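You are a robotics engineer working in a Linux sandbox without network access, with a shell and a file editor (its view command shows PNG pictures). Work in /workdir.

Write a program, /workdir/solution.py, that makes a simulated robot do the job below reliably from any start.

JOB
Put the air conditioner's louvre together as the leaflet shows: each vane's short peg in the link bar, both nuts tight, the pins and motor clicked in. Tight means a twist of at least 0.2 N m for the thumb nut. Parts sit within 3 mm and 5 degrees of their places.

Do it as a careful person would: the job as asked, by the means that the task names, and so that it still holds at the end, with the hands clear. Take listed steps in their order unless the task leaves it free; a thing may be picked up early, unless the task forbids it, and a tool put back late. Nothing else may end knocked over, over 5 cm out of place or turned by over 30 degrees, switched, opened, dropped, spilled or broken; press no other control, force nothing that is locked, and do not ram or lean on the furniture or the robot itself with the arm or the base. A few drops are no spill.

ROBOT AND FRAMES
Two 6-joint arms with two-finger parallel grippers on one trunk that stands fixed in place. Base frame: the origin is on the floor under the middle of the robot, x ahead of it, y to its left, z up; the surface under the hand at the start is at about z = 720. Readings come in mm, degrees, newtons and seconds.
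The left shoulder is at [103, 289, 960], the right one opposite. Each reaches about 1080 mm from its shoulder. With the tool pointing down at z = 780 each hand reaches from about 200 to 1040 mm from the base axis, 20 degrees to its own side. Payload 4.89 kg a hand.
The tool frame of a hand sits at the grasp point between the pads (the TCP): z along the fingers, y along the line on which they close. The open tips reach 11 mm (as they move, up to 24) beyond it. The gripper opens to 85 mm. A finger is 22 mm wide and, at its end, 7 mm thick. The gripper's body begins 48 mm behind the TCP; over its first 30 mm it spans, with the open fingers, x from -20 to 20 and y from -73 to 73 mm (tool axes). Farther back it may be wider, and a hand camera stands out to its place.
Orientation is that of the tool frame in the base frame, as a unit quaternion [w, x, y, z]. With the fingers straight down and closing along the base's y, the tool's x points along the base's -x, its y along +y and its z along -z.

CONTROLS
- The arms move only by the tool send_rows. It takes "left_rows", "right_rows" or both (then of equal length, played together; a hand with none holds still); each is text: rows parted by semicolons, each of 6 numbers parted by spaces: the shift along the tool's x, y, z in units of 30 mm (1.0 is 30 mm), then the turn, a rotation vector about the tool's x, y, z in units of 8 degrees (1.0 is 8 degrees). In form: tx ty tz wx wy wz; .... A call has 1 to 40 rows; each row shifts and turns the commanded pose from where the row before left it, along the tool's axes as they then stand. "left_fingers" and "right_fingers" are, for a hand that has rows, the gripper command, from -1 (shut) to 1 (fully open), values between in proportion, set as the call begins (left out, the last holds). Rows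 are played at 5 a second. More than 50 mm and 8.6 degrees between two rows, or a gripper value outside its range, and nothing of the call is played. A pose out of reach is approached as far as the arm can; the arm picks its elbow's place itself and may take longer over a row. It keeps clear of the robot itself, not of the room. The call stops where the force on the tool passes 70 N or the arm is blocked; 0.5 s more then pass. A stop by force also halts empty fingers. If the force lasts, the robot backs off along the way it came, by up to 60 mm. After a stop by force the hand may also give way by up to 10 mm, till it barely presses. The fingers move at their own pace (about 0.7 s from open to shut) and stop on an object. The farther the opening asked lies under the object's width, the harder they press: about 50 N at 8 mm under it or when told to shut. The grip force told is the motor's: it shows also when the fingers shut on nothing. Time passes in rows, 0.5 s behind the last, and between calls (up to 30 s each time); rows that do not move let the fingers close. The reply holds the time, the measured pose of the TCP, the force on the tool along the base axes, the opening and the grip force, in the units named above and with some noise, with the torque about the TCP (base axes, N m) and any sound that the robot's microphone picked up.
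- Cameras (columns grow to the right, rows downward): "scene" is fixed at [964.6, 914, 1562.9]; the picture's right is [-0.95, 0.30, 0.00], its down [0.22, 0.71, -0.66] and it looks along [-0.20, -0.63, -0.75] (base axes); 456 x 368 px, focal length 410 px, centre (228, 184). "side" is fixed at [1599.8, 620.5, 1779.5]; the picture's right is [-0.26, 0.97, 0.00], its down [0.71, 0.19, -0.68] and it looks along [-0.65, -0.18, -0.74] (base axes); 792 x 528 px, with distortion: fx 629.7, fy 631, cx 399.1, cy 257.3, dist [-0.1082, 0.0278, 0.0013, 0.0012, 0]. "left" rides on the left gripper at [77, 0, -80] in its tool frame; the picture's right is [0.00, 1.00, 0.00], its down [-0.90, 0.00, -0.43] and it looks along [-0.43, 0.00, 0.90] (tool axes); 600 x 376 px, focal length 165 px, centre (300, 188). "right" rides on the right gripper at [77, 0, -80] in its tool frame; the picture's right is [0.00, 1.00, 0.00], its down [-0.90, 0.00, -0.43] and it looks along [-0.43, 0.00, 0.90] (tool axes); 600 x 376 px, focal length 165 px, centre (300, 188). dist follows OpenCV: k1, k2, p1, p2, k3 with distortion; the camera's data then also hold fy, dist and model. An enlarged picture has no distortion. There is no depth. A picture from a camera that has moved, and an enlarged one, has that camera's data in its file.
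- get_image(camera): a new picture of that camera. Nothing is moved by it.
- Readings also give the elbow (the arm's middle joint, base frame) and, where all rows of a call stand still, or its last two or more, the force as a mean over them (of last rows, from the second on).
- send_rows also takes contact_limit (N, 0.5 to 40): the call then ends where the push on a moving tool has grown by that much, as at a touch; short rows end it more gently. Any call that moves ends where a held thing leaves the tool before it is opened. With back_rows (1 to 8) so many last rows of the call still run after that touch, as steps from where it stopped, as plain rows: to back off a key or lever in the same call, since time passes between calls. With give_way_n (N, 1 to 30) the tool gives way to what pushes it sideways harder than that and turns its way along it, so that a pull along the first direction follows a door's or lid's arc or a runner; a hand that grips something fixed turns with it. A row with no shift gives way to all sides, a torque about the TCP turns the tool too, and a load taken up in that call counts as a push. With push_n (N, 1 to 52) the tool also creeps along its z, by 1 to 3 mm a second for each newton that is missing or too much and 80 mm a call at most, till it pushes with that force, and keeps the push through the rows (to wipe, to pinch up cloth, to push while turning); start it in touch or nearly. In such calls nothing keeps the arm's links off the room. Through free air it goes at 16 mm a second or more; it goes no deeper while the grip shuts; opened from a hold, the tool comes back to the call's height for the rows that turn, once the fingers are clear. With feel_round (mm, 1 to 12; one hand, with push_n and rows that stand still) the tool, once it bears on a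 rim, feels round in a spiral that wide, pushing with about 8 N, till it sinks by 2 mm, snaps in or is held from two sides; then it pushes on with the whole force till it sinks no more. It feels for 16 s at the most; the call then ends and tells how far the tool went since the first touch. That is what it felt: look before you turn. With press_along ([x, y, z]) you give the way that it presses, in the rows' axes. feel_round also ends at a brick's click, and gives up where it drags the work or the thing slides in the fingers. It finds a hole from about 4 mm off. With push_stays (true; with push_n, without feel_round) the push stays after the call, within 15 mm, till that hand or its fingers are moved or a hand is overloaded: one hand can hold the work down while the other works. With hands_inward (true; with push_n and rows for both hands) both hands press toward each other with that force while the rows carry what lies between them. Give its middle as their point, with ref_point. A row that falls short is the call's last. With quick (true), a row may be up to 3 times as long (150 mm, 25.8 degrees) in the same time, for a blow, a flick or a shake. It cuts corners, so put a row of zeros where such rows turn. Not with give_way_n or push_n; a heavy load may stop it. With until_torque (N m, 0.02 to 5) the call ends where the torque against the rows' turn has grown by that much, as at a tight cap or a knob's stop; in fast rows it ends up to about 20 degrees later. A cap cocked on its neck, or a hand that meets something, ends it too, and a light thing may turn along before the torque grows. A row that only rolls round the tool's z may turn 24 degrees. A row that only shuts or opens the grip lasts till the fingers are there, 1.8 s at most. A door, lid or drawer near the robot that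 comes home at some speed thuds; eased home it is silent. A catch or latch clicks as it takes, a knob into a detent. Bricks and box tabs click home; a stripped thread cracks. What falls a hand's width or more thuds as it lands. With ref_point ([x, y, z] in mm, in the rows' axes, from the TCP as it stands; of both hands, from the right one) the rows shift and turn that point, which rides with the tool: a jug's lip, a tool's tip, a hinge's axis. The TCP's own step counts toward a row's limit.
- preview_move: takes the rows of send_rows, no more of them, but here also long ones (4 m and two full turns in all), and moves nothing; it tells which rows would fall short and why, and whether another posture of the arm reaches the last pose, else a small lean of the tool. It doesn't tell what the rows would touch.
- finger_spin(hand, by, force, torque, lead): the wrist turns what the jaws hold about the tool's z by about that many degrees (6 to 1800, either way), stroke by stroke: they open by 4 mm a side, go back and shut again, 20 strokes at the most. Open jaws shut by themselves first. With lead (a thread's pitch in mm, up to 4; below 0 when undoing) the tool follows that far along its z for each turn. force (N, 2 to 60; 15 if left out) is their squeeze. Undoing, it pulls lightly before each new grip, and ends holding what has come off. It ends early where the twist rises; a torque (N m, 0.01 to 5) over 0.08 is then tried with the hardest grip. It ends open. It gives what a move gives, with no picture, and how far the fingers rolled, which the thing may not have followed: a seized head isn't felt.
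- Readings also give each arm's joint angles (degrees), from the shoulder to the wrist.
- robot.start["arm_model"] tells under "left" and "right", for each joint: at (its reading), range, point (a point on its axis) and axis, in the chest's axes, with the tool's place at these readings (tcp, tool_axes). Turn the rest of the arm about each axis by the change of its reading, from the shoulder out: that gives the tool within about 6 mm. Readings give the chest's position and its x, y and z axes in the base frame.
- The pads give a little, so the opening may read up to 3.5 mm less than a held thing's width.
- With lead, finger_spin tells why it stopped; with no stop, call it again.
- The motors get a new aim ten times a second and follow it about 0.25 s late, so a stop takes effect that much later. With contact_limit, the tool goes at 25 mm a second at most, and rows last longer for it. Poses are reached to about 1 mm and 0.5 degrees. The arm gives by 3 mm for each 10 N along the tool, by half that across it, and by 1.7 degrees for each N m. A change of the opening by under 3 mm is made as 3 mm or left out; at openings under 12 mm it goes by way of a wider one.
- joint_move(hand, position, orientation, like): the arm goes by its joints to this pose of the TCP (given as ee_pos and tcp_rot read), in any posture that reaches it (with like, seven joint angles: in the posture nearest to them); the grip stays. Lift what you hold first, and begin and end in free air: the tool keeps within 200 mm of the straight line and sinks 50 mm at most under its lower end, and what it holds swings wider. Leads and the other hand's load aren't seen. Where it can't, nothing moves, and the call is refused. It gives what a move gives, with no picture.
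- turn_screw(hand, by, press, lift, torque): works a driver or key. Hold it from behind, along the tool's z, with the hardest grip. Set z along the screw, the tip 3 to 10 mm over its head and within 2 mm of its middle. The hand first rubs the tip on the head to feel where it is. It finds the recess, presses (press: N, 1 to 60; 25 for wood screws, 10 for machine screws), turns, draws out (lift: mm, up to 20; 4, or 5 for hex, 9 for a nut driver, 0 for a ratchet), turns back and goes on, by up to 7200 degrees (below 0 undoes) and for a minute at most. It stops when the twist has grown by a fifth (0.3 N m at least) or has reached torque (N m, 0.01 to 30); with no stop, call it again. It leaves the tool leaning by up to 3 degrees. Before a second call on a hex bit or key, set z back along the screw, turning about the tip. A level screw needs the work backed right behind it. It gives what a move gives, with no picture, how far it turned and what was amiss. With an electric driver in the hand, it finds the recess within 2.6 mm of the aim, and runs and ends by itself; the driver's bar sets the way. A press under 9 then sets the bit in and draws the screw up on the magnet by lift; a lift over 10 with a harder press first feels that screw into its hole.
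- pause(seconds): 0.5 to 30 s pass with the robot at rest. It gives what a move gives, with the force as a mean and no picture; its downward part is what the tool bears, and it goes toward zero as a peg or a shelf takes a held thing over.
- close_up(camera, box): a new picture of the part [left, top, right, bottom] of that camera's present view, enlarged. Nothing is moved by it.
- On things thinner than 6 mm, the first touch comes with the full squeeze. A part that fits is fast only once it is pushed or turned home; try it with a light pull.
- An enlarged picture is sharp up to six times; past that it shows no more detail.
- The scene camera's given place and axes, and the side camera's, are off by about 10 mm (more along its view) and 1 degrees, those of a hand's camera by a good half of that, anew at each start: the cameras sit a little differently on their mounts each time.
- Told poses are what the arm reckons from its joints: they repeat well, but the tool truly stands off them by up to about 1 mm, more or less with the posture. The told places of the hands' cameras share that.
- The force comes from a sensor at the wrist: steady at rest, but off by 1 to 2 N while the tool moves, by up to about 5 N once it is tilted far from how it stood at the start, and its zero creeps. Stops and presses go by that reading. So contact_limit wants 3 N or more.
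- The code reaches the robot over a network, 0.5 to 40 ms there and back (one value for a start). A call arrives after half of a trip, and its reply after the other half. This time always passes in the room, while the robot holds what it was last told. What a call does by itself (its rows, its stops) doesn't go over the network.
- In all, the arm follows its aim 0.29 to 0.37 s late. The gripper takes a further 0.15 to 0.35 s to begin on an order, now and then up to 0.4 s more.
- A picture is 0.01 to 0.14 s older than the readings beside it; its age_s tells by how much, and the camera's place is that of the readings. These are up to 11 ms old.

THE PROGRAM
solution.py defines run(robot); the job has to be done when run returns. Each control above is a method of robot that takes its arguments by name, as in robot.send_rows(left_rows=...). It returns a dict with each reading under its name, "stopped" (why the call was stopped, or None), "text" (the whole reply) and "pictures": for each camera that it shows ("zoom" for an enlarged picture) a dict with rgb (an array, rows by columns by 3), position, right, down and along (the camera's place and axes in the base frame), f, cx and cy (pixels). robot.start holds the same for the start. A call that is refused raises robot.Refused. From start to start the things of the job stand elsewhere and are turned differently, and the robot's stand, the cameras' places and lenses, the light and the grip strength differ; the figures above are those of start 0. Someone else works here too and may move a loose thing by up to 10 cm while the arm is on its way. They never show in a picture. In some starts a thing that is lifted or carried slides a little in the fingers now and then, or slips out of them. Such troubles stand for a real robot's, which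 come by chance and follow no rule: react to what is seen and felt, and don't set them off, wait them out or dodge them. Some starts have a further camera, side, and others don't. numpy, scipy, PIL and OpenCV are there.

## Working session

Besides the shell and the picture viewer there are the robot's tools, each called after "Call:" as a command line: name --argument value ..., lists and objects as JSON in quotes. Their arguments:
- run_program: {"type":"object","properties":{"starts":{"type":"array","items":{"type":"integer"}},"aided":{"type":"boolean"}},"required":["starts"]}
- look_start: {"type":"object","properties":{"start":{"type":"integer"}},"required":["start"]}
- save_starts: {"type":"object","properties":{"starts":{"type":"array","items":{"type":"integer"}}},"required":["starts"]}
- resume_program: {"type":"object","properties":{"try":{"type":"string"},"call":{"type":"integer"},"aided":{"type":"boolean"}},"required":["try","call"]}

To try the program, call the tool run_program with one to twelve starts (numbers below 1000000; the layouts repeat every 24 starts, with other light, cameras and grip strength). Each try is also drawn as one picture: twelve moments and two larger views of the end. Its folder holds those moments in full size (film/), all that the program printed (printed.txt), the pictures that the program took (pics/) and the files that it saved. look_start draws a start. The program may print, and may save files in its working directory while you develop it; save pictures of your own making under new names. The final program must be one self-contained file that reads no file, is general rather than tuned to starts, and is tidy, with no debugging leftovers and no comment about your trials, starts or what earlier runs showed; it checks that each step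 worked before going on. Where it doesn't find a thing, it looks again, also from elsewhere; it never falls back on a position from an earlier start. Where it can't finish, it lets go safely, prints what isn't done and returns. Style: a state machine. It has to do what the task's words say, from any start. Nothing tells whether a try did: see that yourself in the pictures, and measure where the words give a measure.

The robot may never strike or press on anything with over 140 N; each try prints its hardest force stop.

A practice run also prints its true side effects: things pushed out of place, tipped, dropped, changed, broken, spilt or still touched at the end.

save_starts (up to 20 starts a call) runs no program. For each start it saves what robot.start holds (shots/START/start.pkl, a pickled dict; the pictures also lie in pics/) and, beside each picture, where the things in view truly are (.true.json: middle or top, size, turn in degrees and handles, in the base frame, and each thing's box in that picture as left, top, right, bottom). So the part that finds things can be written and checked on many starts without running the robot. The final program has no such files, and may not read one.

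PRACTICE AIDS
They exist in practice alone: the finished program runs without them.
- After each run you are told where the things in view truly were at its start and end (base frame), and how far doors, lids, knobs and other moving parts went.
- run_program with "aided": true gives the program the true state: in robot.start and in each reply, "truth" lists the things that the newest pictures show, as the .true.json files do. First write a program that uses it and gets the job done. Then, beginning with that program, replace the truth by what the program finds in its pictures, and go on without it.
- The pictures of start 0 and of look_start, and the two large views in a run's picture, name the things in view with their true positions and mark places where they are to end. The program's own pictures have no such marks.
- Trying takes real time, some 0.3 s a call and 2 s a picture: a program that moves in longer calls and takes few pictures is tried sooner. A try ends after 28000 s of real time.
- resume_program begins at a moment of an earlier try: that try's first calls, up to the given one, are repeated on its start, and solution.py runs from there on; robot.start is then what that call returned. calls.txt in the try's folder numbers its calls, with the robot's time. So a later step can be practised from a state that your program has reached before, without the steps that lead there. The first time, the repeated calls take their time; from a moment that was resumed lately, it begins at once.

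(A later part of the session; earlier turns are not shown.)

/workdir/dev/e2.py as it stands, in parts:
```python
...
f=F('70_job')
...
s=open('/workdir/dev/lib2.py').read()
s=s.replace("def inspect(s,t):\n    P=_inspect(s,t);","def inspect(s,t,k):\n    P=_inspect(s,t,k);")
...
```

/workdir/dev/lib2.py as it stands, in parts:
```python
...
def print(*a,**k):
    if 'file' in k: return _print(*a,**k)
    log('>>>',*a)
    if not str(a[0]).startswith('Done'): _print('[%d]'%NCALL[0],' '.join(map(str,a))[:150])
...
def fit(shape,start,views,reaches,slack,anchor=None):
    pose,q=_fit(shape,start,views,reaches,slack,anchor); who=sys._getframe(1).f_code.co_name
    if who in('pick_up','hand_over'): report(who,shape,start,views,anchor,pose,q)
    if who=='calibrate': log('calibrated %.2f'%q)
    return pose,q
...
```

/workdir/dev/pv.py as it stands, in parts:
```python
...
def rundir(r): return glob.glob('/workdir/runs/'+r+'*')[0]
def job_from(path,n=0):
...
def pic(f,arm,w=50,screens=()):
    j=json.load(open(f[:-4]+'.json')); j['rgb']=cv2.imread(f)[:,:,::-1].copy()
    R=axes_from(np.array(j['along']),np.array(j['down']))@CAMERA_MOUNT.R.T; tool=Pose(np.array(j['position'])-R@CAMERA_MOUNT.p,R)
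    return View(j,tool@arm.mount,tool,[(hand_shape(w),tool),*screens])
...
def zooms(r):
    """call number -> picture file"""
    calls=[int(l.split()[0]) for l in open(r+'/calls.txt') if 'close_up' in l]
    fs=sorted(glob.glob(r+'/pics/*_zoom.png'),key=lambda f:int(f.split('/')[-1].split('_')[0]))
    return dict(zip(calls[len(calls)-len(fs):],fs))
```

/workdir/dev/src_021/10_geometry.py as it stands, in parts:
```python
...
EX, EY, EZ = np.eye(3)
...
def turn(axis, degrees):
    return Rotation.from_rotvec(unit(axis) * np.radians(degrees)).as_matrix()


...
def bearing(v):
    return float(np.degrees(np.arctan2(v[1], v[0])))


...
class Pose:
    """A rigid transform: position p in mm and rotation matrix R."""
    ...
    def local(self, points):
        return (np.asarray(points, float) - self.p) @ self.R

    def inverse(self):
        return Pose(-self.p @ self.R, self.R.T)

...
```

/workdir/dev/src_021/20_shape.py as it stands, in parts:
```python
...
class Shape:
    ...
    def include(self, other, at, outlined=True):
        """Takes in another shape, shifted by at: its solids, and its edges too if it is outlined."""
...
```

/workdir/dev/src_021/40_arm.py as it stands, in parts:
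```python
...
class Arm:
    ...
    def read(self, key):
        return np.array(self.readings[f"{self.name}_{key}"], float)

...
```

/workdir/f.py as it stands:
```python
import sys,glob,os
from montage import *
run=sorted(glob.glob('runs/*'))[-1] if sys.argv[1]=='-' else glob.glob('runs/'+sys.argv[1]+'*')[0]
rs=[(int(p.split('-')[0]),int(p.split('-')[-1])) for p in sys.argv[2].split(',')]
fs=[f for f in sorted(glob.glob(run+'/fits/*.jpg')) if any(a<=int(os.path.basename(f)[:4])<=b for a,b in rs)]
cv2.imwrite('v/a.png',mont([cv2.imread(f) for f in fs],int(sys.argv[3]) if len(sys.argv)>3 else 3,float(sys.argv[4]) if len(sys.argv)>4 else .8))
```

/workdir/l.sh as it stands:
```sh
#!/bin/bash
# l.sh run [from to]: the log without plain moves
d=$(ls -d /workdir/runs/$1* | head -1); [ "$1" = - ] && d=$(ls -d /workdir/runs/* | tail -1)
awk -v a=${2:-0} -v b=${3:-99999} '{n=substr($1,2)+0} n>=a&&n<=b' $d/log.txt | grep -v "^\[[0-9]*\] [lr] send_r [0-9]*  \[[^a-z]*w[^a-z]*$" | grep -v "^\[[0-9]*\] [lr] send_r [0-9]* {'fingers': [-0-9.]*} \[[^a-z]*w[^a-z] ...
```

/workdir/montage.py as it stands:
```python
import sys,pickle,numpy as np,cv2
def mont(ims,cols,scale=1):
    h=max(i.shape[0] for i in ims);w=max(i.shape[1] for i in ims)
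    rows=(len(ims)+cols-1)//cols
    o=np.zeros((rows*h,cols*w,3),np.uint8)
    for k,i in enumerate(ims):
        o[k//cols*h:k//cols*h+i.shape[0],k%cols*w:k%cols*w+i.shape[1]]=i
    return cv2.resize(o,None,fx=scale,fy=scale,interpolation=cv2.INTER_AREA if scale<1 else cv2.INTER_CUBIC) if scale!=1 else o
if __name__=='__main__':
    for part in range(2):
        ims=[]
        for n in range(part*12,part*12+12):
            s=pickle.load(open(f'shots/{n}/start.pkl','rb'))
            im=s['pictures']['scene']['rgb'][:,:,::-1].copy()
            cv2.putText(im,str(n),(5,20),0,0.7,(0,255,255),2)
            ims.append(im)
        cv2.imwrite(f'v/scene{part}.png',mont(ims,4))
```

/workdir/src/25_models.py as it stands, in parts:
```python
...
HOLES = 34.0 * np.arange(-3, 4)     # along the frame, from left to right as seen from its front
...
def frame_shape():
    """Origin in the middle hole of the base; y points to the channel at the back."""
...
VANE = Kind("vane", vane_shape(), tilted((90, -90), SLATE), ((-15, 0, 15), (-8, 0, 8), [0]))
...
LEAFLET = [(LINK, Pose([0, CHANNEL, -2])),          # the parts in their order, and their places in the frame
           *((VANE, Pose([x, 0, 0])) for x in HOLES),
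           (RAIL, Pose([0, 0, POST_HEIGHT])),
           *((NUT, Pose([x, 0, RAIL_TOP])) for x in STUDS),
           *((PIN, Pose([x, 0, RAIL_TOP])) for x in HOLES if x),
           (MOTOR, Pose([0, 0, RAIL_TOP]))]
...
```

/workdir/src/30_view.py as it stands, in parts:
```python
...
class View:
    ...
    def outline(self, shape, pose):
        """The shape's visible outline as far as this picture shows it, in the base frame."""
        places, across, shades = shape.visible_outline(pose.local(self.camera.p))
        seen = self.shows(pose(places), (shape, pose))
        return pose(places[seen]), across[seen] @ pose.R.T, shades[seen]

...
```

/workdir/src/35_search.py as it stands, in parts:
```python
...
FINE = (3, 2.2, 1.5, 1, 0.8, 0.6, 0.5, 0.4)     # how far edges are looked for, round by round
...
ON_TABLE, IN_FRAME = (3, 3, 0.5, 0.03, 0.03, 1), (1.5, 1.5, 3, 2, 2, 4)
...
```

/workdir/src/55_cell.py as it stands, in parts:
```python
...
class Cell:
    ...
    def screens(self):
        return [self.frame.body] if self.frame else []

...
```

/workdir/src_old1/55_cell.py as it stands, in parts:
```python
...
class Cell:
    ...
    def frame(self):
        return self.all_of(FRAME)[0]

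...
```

```bash
cd /workdir; W=175 ./l.sh 024_start97 525 670 | grep -v "fit frame frame q0.[89]" | head -90
```

```text
[525] l send_r 11 {'push_n': 25} [661.9 330. 909.8] w26.0 F [-1.7 0.1 23.8] 
[526] l send_r 11 {'push_n': 25} [661.9 330.1 909.3] w26.0 F [-2. -0.4 26.2] 
[528] == check step 9 t1332
[529] fit frame frame q0.79 d [-0.69 -0.03 -0.31] [0.01 -0. -0.07]
[529] fit fitted thumb nut q0.94 d [-1.24 -0.1 1.5 ] [-0.4 0.31 -0. ]
[529] >>> Done: thumb nut (10 of 18)
[529] == plan step 10 t1332
[529] == choose step 10 t1332
[533] inspected [593.61 72.14 729.79] nut 593,72,730/16 q96
[533] pick left grip0 slant 0 tips [0. 0. 9.7] lean 16 open 40 cost 21 [593.4 72.15 730.21] cpu 2.3
[533] == take step 10 t1338
[535] fit pick_up thumb nut q1.00 d [-1.03 -0.6 -0.07] [2.73 -1.89 -0.19]
[537] l send_r 10 {cl: 4.0} [598.2 77.4 754. ] w40.0 F [0.9 0.5 0.1] 
[539] l send_r 4 {cl: 20} [598.1 77.2 774. ] w26.5 F [1.4 -0.1 -0.7] 
[541] fit locate_load thumb nut q0.96 d [-0.77 -0.11 0.79] [-1.26 -0.32 0.05]
[541] == carry step 10 t1353 left grip0 slant 3 tips [0.3 0.1 10.8]
[541] == fit step 10 t1353 left grip0 slant 3 tips [0.3 0.1 10.8]
[543] fit locate_load thumb nut q0.99 d [-0.17 0.17 0.12] [1.1 0.54 -0.56]
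[545] fit locate_load thumb nut q0.99 d [0.08 -0.04 -0.1 ] [-0.27 0.15 0.08]
[547] l send_r 10 {cl: 12} [861.3 145.2 917.2] w26.0 F [1.4 0.6 0.4] STOP row 10 touch; the comma 
[548] fit locate_load thumb nut q0.99 d [-0.23 0.05 0.13] [0.65 0.47 -0.11]
[548] fit frame frame q-0.19 d [-9.99 -10.03 0. ] [-0. 0. -7.99]
[548] >>> Setback: the frame is not where it was
[548] == recover step 10 t1364 left grip0 slant 4 tips [0.5 0.2 11. ]
[550] l send_r 13 {cl: 5.0} [860.7 144.9 918.7] w26.0 F [2.4 -0.3 -0.4] STOP row 3 touch; the comman 
[556] == survey step 10 t1375
[574] survey frame [762.19 236.06 743.11] -42.6 frame 762,236,809/0 q62; tray 507,-35,729/0 q82; tray 963,410,727/0 q72; nut 286,38,735/94 q45; pin 428,120,734/111 q99; pin 35
[574] == plan step 10 t1406
[574] == choose step 10 t1406
[578] inspected [286.91 38.49 735.21] nut 223,17,760/76 q56
[578] == search step 10 t1436
[583] inspected [359.44 -6.88 736. ] 
[588] inspected [479.94 113.04 736. ] 
[593] inspected [447.61 -95.48 736. ] 
[598] inspected [568.11 24.43 736. ] 
[603] inspected [535.78 -184.08 736. ] 
[607] inspected [656.28 -64.17 736. ] 
[612] inspected [655.34 252.84 736. ] 
[616] inspected [787.8 130.97 736. ] 
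[620] inspected [736.59 341.15 736. ] 
[624] inspected [869.05 219.28 736. ] 
[628] inspected [815.67 440.49 736. ] 
[632] inspected [902.87 350.93 736. ] 
[636] inspected [990.07 261.37 736. ] 
[640] inspected [937.47 559.08 736. ] 
[644] inspected [1024.67 469.52 736. ] 
[648] inspected [1111.87 379.96 736. ] 
[648] == plan step 10 t1550
[648] == choose step 10 t1550
[652] inspected [223.58 17.29 760.07] nut 175,-39,728/19 q49
[652] pick left grip0 slant 0 tips [0. 0. 9.7] lean 19 open 40 cost 40 [175.27 -39.13 728.34] cpu 1.3
[652] == take step 10 t1559
[654] fit pick_up thumb nut q0.51 d [-0.25 -0.01 0.06] [0.19 0.42 -0.09]
[656] l send_r 10 {cl: 4.0} [185.8 -37.7 759.9] w40.0 F [2.3 1.3 -0.4] 
[659] >>> Setback: the fingers did not get hold of the thumb nut
[659] == recover step 10 t1576
[659] == plan step 10 t1576
[659] == choose step 10 t1576
[664] inspected [175.27 -39.13 728.34] 
[664] >>> Setback: the thumb nut is not where it was seen
[664] == recover step 10 t1585
[664] == survey step 10 t1585
```

```bash
cd /workdir; python3 f.py 024_start97 541-548 3 0.7; ls runs/024_start97/fits | grep -E "^054"
```

```text
0541_locate_lo.jpg
0543_frame.jpg
0543_locate_lo.jpg
0545_frame.jpg
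0545_locate_lo.jpg
0548_frame.jpg
0548_locate_lo.jpg
```

View /workdir/v/a.png

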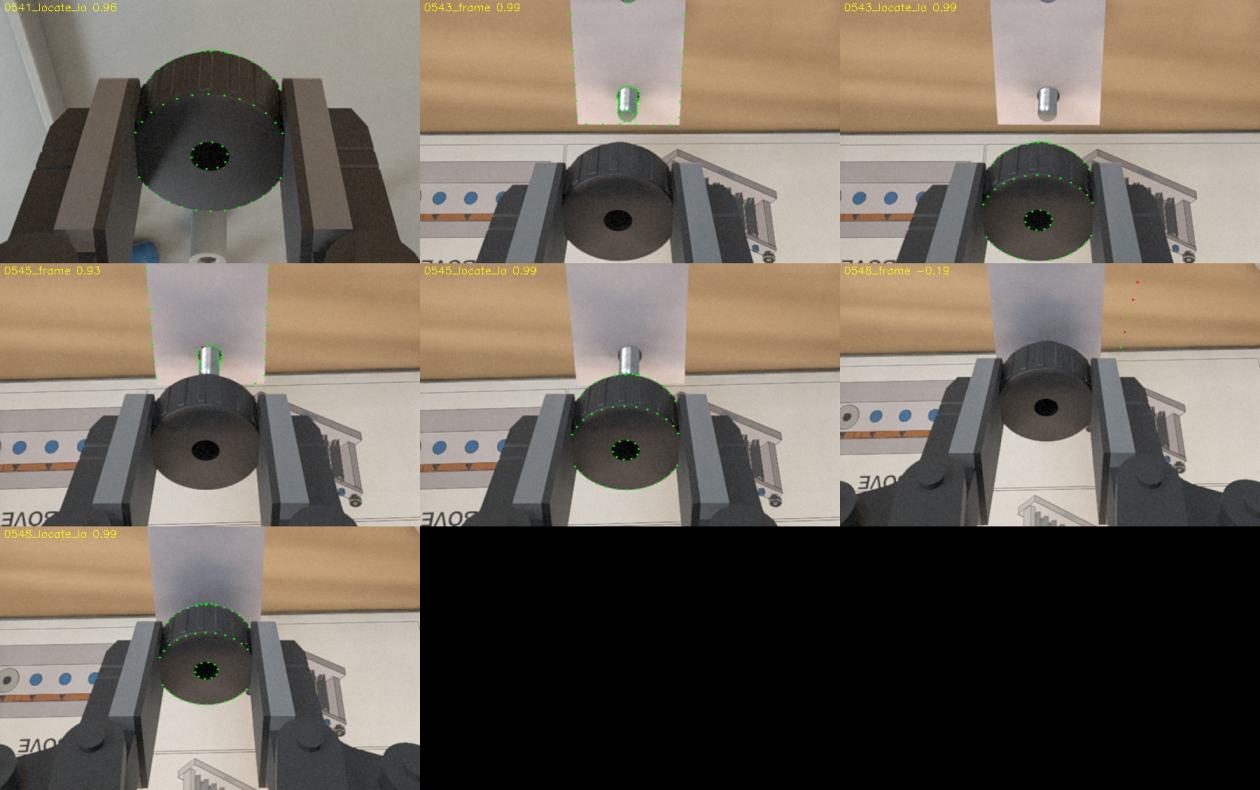

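```bash
cd /workdir; W=170 ./l.sh 024_start99 428 445 | head -14; echo; W=170 ./l.sh 024_start114 843 858 | head -14; echo;  W=170 ./l.sh 024_start114 912 922 | head -8; echo; W=170 ./l.sh 024_start97 72 80;  W=170 ./l.sh 024_start97 270 275; W=170 ./l.sh 024_start99 505 512;  W=170 ./l.sh 024_start99 308 316; python3 -c "
import cv2,numpy as np
a=[cv2.imread('runs/024_start%s.jpg'%n) for n in ('99/fits/0433_frame','114/fits/0848_frame','114/fits/0915_frame','99/fits/0315_locate_lo')]
cv2.imwrite('v/a.png',np.vstack([np.hstack(a[:2]),np.hstack(a[2:])]))"
```

```text
[429] l send_r 10 {cl: 12} [680.6 227.7 918.7] w26.8 F [-1.2 -0.2 1.9] STOP row 10 touch; the comma 
[430] fit locate_load thumb nut q0.99 d [0.12 -0.02 -0.09] [-0.46 -0.24 -0.02]
[430] fit frame frame q0.84 d [-0.49 -0.53 -0.1 ] [-0.01 0.01 0.19]
[432] == check step 10 t1058
[433] fit frame frame q0.88 d [0.16 0.68 -0.08] [0. -0. 0.05]
[433] >>> Setback: the frame is not where it was
[433] == recover step 10 t1058
[437] == plan step 10 t1064
[437] == check step 10 t1064
[439] fit frame frame q0.96 d [-0.39 -0. 0.14] [-0.02 -0. -0.07]
[439] fit fitted thumb nut q0.93 d [0.07 -0.16 6.07] [0.12 0.15 -0. ]
[439] == screw_down step 10 t1072
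[441] l send_r 10 {cl: 4.0} [679.4 226.2 917.8] w38.4 F [-0.1 0. 1.2] 
[442] l finger 1 {'hand': 'left', 'by': 1080, 'lead': 1.0, 'torque': 0.06, 'force': 15} [679.5 227.2 916.8] w40.4 F [0.1 -0.7 0.4] fingers rolled: 1080.0 | strokes: 7

[844] l send_r 13 {cl: 12} [780.5 82.2 910.5] w13.7 F [-0.5 0.2 -1.5] STOP row 13 touch; the comma 
[845] fit locate_load pin q0.99 d [0.44 0.03 -0.56] [-0.38 -0.72 0. ]
[845] fit frame frame q0.90 d [-0.21 0.19 0.29] [-0.01 -0. 0.23]
[847] == check step 13 t2358
[848] fit frame frame q0.72 d [-0.2 -0.09 -0.15] [0. -0. 0.05]
[848] >>> Setback: the frame is not where it was
[848] == recover step 13 t2358
[852] == plan step 13 t2363
[852] == check step 13 t2363
[854] fit frame frame q0.98 d [0. -0.12 -0.02] [0.04 -0. -0.1 ]
[854] fit fitted pin q0.94 d [-0.37 -0.39 4.9 ] [0.09 -0.12 0. ]
[854] == click_in step 13 t2371
[856] l send_r 9 {cl: 4.0} [780.8 81.5 920. ] w0.0 F [-0.8 0.2 -1.1] STOP row 9 touch; the comman 
[857] l send_r 6 {'push_n': 25} [780.8 81.7 914.2] w0.0 F [-4.3 1.7 18.8] heard: snap

[912] r send_r 6 {'push_n': 51} [747.4 140.5 913.1] w0.0 F [-6.7 -7.8 50.2] 
[914] == check step 14 t2497
[915] fit frame frame q0.94 d [-0.15 -0.41 -0.09] [0. 0. -0.07]
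[915] >>> Setback: the frame is not where it was
[915] == recover step 14 t2497
[920] == plan step 14 t2509
[920] == check step 14 t2509
[922] fit frame frame q0.99 d [-0.03 -0.47 0.38] [0.03 -0. -0.04]

[73] r send_r 10 {cl: 4.0} [367.6 -25.9 752. ] w20.5 F [0.5 0. -0.8] 
[75] r send_r 4 {cl: 20} [367.6 -25.7 771. ] w6.8 F [0.2 -0.5 -1.1] 
[76] r send_r 3 [368.1 -26.6 815.6] w0.0 F [0.7 -0.7 -0.7] STOP row 3 the held thing left the tool; the commanded pose is now the meas 
[78] >>> Setback: the vane did not come up
[78] == recover step 1 t183
[78] == plan step 1 t183
[78] == choose step 1 t183
[271] l send_r 5 {cl: 20} [905.3 227.9 770.9] w0.0 F [0.3 0.5 -0.4] 
[272] l send_r 4 [905.2 227.8 773.1] w0.0 F [0.9 0.6 -1. ] STOP row 1 the held thing left the tool; the commanded pose is now the measu 
[274] >>> Setback: the vane did not come up
[274] == recover step 5 t585
[274] == plan step 5 t585
[274] == choose step 5 t585
[505] r send_r 10 {cl: 4.0} [455.1 -128.5 752. ] w14.0 F [-0.6 -0.4 -0.1] 
[507] r send_r 4 {cl: 20} [454.7 -128.6 771.1] w6.0 F [-0.4 -0.3 -1.1] 
[508] r send_r 4 [454.6 -128.6 781.9] w0.0 F [-0.4 -0.1 -0.4] STOP row 2 the held thing left the tool; the commanded pose is now the meas 
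[510] >>> Setback: the pin did not come up
[510] == recover step 12 t1380
[510] == plan step 12 t1380
[510] == choose step 12 t1380
[309] l send_r 5 {cl: 20} [993.5 458.1 772.2] w14.8 F [1.1 -1.4 -1. ] 
[311] fit locate_load vane q0.92 d [0.22 0.01 1.9 ] [-1.84 1.64 -0.53]
[311] == carry step 7 t658 left grip1 slant 43 tips [-3.6 -0.1 113.3]
[313] fit locate_load vane q0.88 d [1.59 -0.48 -2.59] [-2.95 -5.38 1.13]
[315] fit locate_load vane q0.43 d [1.04 -0.66 0.02] [0.2 -0.03 0.59]
[315] >>> Setback: the vane is not seen in the left hand
[315] == recover step 7 t672 left grip1 slant 48 tips [-2.3 0. 110.9]
[315] == carry step 7 t672 left grip1 slant 48 tips [-2.3 0. 110.9]
```

View /workdir/v/a.png

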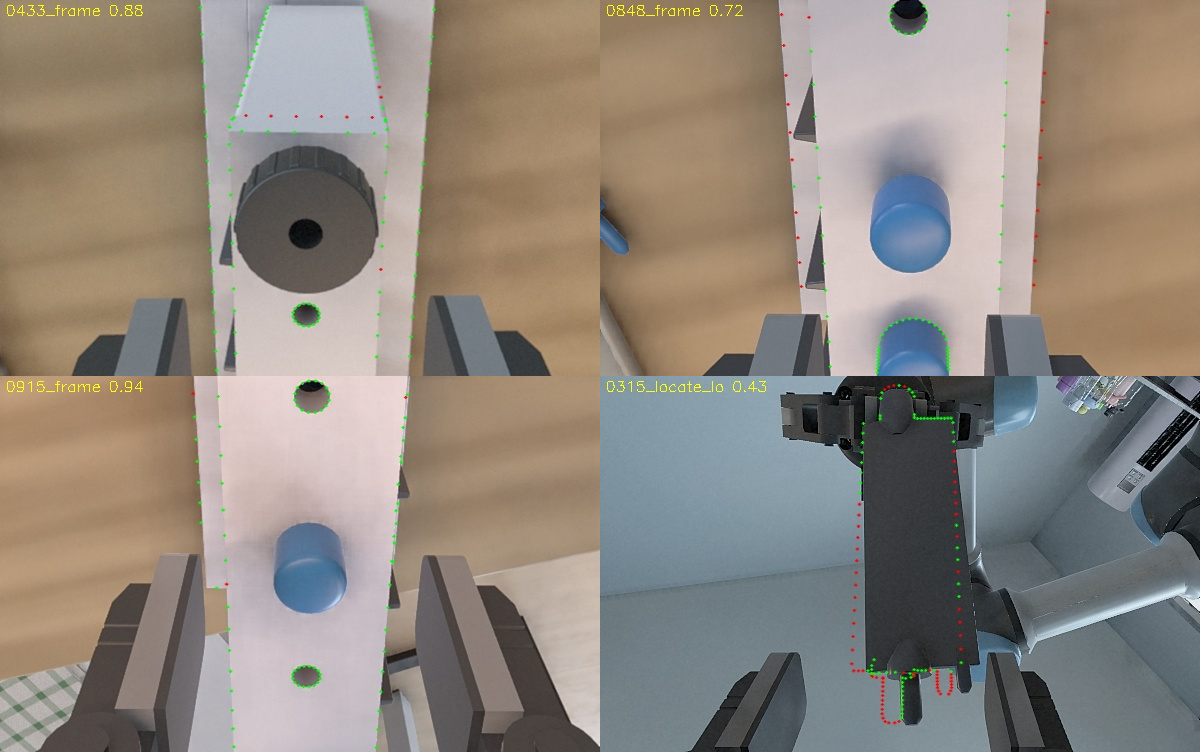

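```bash
cd /workdir; W=190 ./l.sh 024_start104 280 440 | grep -v "== \(plan\|choose\|make_room\)" | head -70
```

```text
[281] fit locate_load vane q0.96 d [-0.59 0.28 0.88] [-1.54 0.24 -1.27]
[281] == carry step 5 t618 right grip4 slant 134 tips [-7.4 4.6 63.4]
[283] fit locate_load vane q0.93 d [-0.1 0.08 -0.5 ] [-0.37 0.83 -0.52]
[285] fit locate_load vane q0.89 d [0.33 0.65 -0.48] [-0.35 -0.35 -0.33]
[287] l send_r 10 {cl: 4.0} [578.3 -77.4 848.8] w52.1 F [2.4 0.4 -0.8] 
[292] fit locate_load vane q0.92 d [-0.07 0.19 0.58] [-0.08 0.12 -0.53]
[292] == carry step 5 t642 left grip0 slant 0 tips [0.1 4.6 86.2]
[292] == fit step 5 t642 left grip0 slant 0 tips [0.1 4.6 86.2]
[294] fit locate_load vane q0.91 d [-1.48 -0.01 0.3 ] [0.07 0.29 -2.28]
[294] fit frame frame q0.97 d [0.08 0.05 0.09] [-0. 0. 0.07]
[297] fit locate_load vane q0.90 d [0.11 -0.01 -0.12] [0.01 -0.07 -0.32]
[297] fit frame frame q0.98 d [-0.04 -0. -0.07] [-0. 0. -0.03]
[299] l send_r 12 {cl: 12} [711.4 183.9 852.8] w38.8 F [-0.4 0.4 4.6] 
[300] fit locate_load vane q0.91 d [0.69 -0.08 -0.33] [0.3 0.66 0.59]
[300] fit frame frame q0.98 d [-0.98 -0.1 -0.03] [0. -0. 0.09]
[302] == check step 5 t664
[303] fit frame frame q0.98 d [0.95 -0.16 -0.08] [0. 0. -0.07]
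[303] fit fitted vane q0.92 d [0.15 -0.23 0.01] [-0.24 0.06 -0.4 ]
[303] >>> Done: vane (6 of 18)
[307] inspected [1035.57 323.02 730.15] vane 1041,322,730/90 q93
[307] pick none cpu 1.5
[311] inspected [1095.99 242.87 730.55] vane 1096,242,730/90 q87
[311] pick none cpu 1.7
[311] pick none cpu 3.0
[314] l send_r 20 {cl: 4.0} [1038.4 323.1 759.2] w9.1 F [1.7 0.3 1.2] STOP row 16 touch; the comma 
[315] l send_r 12 {cl: 10} [1053.3 349.7 759. ] w9.1 F [1.5 0. 0. ] 
[321] inspected [1056.29 348.81 730.27] vane 1041,322,729/90 q90
[321] pick none cpu 1.4
[325] inspected [1096.01 242.72 730.55] vane 1095,243,730/90 q88
[325] pick none cpu 1.5
[325] pick none cpu 2.9
[328] l send_r 20 {cl: 4.0} [1038. 323.5 759.4] w9.1 F [1.5 0.4 0.8] STOP row 15 touch; the comma 
[329] l send_r 13 {cl: 10} [1012.9 309. 759.5] w9.1 F [2.2 0.7 0. ] 
[335] inspected [1015.21 307.64 729.95] vane 1040,322,730/90 q85
[335] pick none cpu 1.5
[339] inspected [1095.74 243.25 730.98] vane 1096,242,729/89 q90
[339] pick none cpu 1.5
[339] pick none cpu 3.1
[342] l send_r 20 {cl: 4.0} [1087.5 244.1 757.9] w9.1 F [2.5 0.3 1.4] STOP row 16 touch; the comma 
[343] l send_r 13 {cl: 10} [1096.6 273.7 758.2] w9.1 F [2.8 0.6 0.1] 
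[349] inspected [1040.91 322.43 730.83] vane 1041,323,729/89 q93; vane 1095,243,728/90 q95
[349] pick none cpu 3.0
[353] inspected [1104. 271.82 729.76] vane 1095,243,729/90 q95; vane 1041,323,729/90 q89
[353] pick none cpu 2.9
[353] pick none cpu 3.2
[356] l send_r 21 {cl: 4.0} [1077.5 211.5 758.3] w9.1 F [1.8 0.6 1. ] STOP row 16 touch; the comma 
[357] l send_r 13 {cl: 10} [1091.7 236.7 758.9] w9.1 F [1.4 -1.7 4.7] 
[363] inspected [1041.44 323.14 729.19] vane 1095,243,729/90 q92; vane 1041,323,730/89 q89
[363] pick none cpu 3.1
[367] inspected [1111. 269.69 729.07] vane 1095,244,729/89 q92; vane 1041,322,729/89 q85
[367] pick none cpu 3.2
[367] pick none cpu 3.1
[370] l send_r 21 {cl: 4.0} [1087.4 245.1 758.1] w9.1 F [2.4 0.7 1.5] STOP row 17 touch; the comma 
[371] l send_r 12 {cl: 10} [1102.5 270.6 759. ] w9.1 F [1.7 -2.5 4.1] 
[377] inspected [1041.37 322.93 729.82] vane 1041,322,730/89 q87; vane 1095,245,730/90 q94
[377] pick none cpu 3.1
[381] inspected [1110.72 269.99 729.58] vane 1041,323,729/89 q87; vane 1095,245,729/89 q94
[381] pick none cpu 3.1
[381] pick none cpu 3.3
[384] l send_r 20 {cl: 4.0} [1076.1 214. 758. ] w9.1 F [2.5 0.6 1.1] STOP row 16 touch; the comma 
[385] l send_r 13 {cl: 10} [1091. 238.8 758.8] w9.5 F [1.2 -2.1 4.4] 
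[391] inspected [1041.37 323.3 729.86] vane 1095,245,729/90 q91; vane 1041,323,729/89 q90
[391] pick none cpu 3.3
[395] inspected [1110.97 271.35 729.67] vane 1095,245,730/89 q87; vane 1041,323,729/89 q84
[395] pick none cpu 3.0
[395] pick none cpu 3.2
[398] l send_r 21 {cl: 4.0} [1087.3 246.9 758.1] w9.1 F [1.8 0.2 1.6] STOP row 17 touch; the comma 
[399] l send_r 12 {cl: 10} [1101.6 271.9 758.8] w9.1 F [0.7 -2.1 4. ] 
[405] inspected [1041.48 323.73 729.71] vane 1041,322,730/89 q88; vane 1096,246,729/90 q92
[405] pick none cpu 3.0
```

View /workdir/runs/024_start104/film.png

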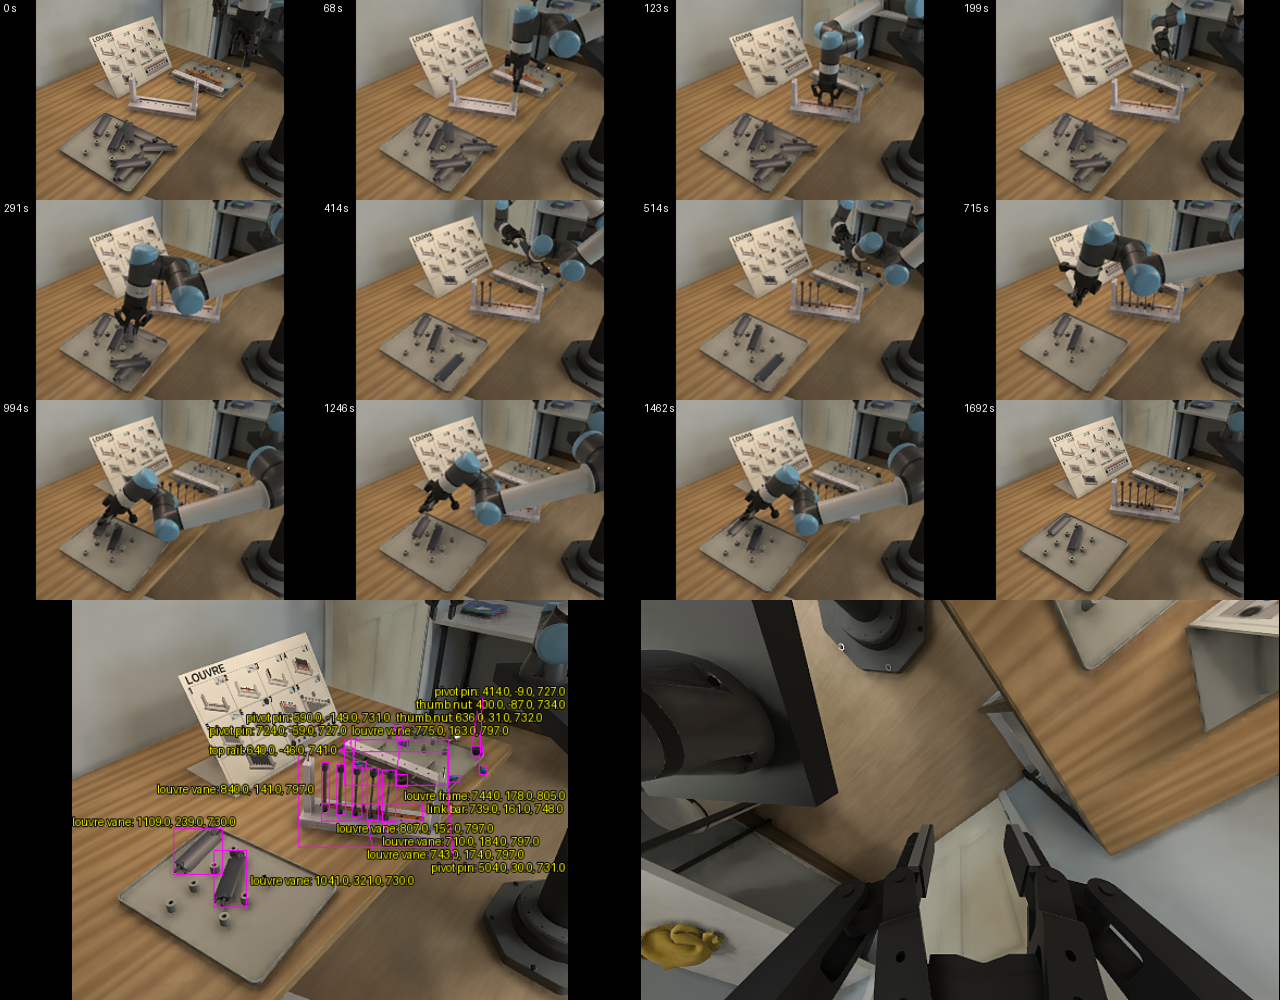

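```bash
cd /workdir; for r in 114 99 97 104; do echo $r; grep -E "fit fitted (vane|link|top)" runs/024_start$r/log.txt | sed 's/  */ /g' | cut -c1-110; done; W=170 ./l.sh 024_start114 745 760 | head -20; grep -h "wall" runs/024*/log.txt
```

```text
114
[56] fit fitted link bar q0.98 d [-0.38 -0.24 0.08] [-0.3 0.09 -0.21]
[107] fit fitted vane q0.88 d [-0. 0.03 -0.5 ] [-0.27 0.09 0.97]
[161] fit fitted vane q0.92 d [-0.18 -0.26 -0.21] [ 0.04 -0.07 -0.78]
[205] fit fitted vane q0.92 d [ 0.15 0.16 -0.13] [-0. -0.04 -0.52]
[249] fit fitted vane q0.91 d [-0.18 -0.33 -0.09] [ 0.02 -0.08 -0.76]
[297] fit fitted vane q0.91 d [ 0.17 -0.13 -0.04] [ 0.09 -0.06 -0.32]
[523] fit fitted vane q0.91 d [-0.13 0.16 -0.03] [-0.43 -0.18 -0.23]
[597] fit fitted vane q0.90 d [ 0.41 0.1 -0.74] [-0.16 -0.01 -0.61]
[620] fit fitted top rail q0.97 d [-0.1 -0.76 0.29] [-0.45 -0.11 -0. ]
99
[56] fit fitted link bar q0.97 d [ 0.02 -0.29 0.11] [-0.48 -0.01 -0.13]
[90] fit fitted vane q0.83 d [ 0.03 -0.34 -0.63] [-0.01 -0.01 0.38]
[141] fit fitted vane q0.87 d [ 0.13 -0.02 -0.37] [-0.12 0.02 -0.94]
[174] fit fitted vane q0.90 d [ 0.15 0.01 -0.21] [-0.29 -0.11 -0.37]
[208] fit fitted vane q0.90 d [-0.21 -0.03 0.06] [-0.21 -0.22 0.12]
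[254] fit fitted vane q0.92 d [ 0.01 0.24 -0.75] [0.09 0.09 0.5 ]
[299] fit fitted vane q0.91 d [ 0.23 -0.35 -0.71] [ 0.08 0.02 -1.04]
[350] fit fitted vane q0.90 d [ 0.18 0.03 -0.59] [ 0.09 -0.01 -0.12]
[373] fit fitted top rail q0.99 d [ 0.02 -0.13 0.07] [ 0.28 0.01 -0.3 ]
97
[64] fit fitted link bar q0.96 d [ 0.23 -0.04 0.13] [ 0.79 -0.07 0.11]
[123] fit fitted vane q0.89 d [ 0.3 0.12 -0.37] [ 0.08 -0.04 -1.11]
[171] fit fitted vane q0.91 d [ 0.33 -0.11 -0.24] [-0.05 -0. -0.94]
[215] fit fitted vane q0.93 d [ 0.19 0.21 -0.81] [-0.06 0.34 -0.38]
[261] fit fitted vane q0.90 d [ 0.1 0.17 -0.58] [-0.23 0.08 -0.7 ]
[318] fit fitted vane q0.93 d [-0.15 -0.09 -0.47] [-0.06 0.25 -0.66]
[365] fit fitted vane q0.92 d [ 0.06 0.18 -0.6 ] [-0.58 0.45 -0.29]
[469] fit fitted vane q0.93 d [ 0.57 0. -0.02] [-0.46 0.27 -0.75]
[491] fit fitted top rail q0.93 d [0.06 0.05 0.03] [-0.1 -0.33 0.27]
104
[56] fit fitted link bar q0.96 d [-0.57 0.24 0.18] [-0.47 -0.01 0.19]
[126] fit fitted vane q0.90 d [-0.15 0.33 -0.23] [ 0.09 0.05 -0.71]
[170] fit fitted vane q0.91 d [ 0.13 0.21 -0.06] [-0.08 0.01 -0.98]
[214] fit fitted vane q0.92 d [ 0.1 0.15 -0. ] [-0.06 -0.04 -0.47]
[258] fit fitted vane q0.91 d [ 0.15 0. -0.02] [ 0.01 -0.11 -0.4 ]
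[303] fit fitted vane q0.92 d [ 0.15 -0.23 0.01] [-0.24 0.06 -0.4 ]
[745] inspected [386.91 -95.13 733.36] pin 386,-95,733/115 q94; pin 507,-118,731/89 q96; pin 472,-167,734/101 q97
[745] pick right grip1 slant 89 tips [4. -0.1 -12.8] lean 11 open 13 cost 27 [472.31 -167.47 734.58] cpu 4.3
[745] == take step 12 t2150
[747] fit pick_up pin q0.96 d [0.61 0.43 0.07] [-0.81 0.5 -0.43]
[749] r send_r 10 {cl: 4.0} [470.4 -169.2 756.7] w14.1 F [0.6 0.3 1.4] 
[751] r send_r 4 {cl: 20} [470. -169.1 775.6] w6.1 F [1. 0.3 -0.9] 
[753] fit locate_load pin q0.95 d [0.73 -0.06 -0.92] [0.48 0.42 -0.39]
[753] == carry step 12 t2168 right grip1 slant 90 tips [4.8 -0.2 -13.6]
[754] r send_r 12 [533.4 -124. 806.5] w0.0 F [-1.1 -1.2 0.1] STOP row 8 the held thing left the tool; the commanded pose is now the meas 
[754] >>> Setback: the right arm did not arrive: stopped in row 8 the held thing left the tool; the commanded pose is now the measured one
[754] == recover step 12 t2171 right grip1 slant 90 tips [4.8 -0.2 -13.6]
[754] == survey step 12 t2171
[640] wall 2225 cpu 496
[1078] wall 4660 cpu 505
[1059] wall 3167 cpu 521
[772] wall 3138 cpu 278
```

View /workdir/runs/024_start114/film.png

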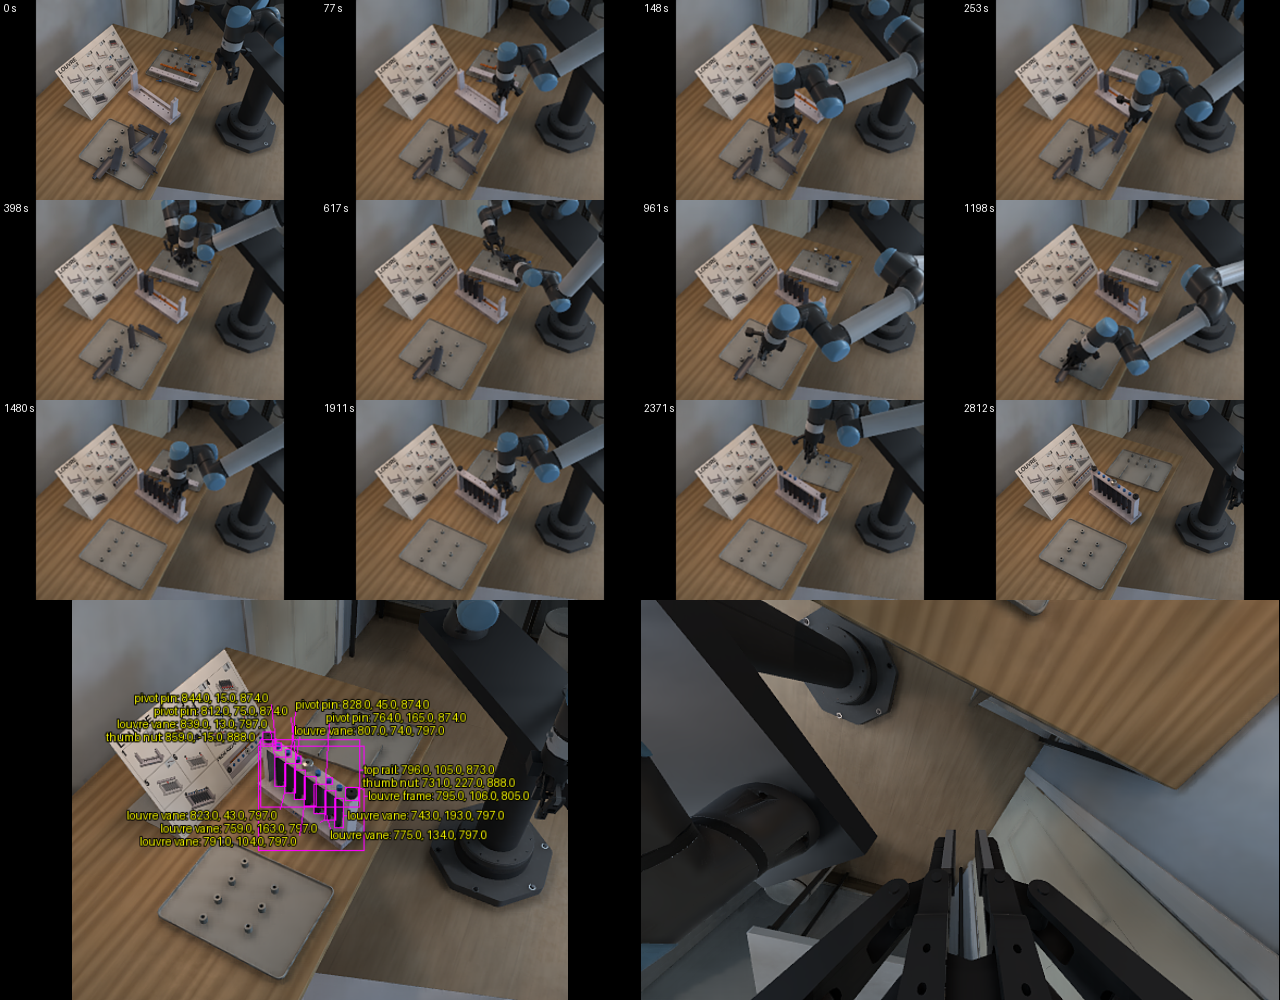

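```bash
cd /workdir; cat > dev/t3.py <<'E'
exec(open('/workdir/dev/pv.py').read())
r=sys.argv[1]; R=rundir(r); Z=zooms(R); S=sorted(int(f.split('/')[-1][:-4]) for f in glob.glob(R+'/states/*.pkl'))
L=open(R+'/calls.txt').read().split('\n'); cam={int(l.split()[0]):('left' in l) for l in L if 'close_up' in l}
for k in sorted(Z):
    if k<int(sys.argv[2]): continue
    st=min([s for s in S if s>=k] or [S[-1]]); j=job_from(R+'/states/%d.pkl'%st); c=j.cell
    v=pic(Z[k],c.arms[0 if cam[k] else 1],40)
    if len(v.outline(*c.frame.body)[0])<30: continue
    fp,q=fit(*c.frame.body,[v],FINE[2:],ON_TABLE)
    if q<.6: continue
    bare=frame_shape()
    for kind,place in LEAFLET[:c.steps_done]:
        if kind is not VANE: bare.include(kind.shape,place.p,False)
    o=''
    for x in HOLES:
        v.screens[1:]=[(bare,fp)]+[(VANE.shape,fp@Pose([u,0,0])) for u in HOLES if u!=x]
        t=fp@Pose([x,0,0]); P=v.outline(VANE.shape,t)[0]; n=(np.abs(t.local(P)[:,1])>12).sum()
        if n<10: o+='     .'; continue
        p,q=max((fit(VANE.shape,t@Pose(R=turn(EZ,a)),[v],FINE[3:],(.2,.2,.3,.2,.2,6)) for a in (-4,0,4)),key=lambda o:o[1])
        o+=' %5.1f'%bearing((t.inverse()@p).x) if q>.6 else '     ?'
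    if o.count('.')+o.count('?')>=7 and any(ch.isdigit() for ch in o): print(k,c.steps_done,o)
E
python3 dev/t3.py 024_start114 596 | awk 'NF>2' | head -70
```

```text
600 8    4.5     .   4.9   5.4   1.2     .     .
602 8    2.3   0.7   1.4  -1.4   4.4   4.3     .
604 8    3.1   1.1   2.3     .     .     .     .
610 8    1.8   0.8   1.0     .  -1.4  -0.2     .
620 9      ?     ?  -2.4  -0.9   0.2     .     .
890 14      .     .     .     .     .     .   1.4
929 15    0.5  -0.4     .     .     .     .     .
931 15    0.6  -1.8  -1.3     .     .     .     .
```

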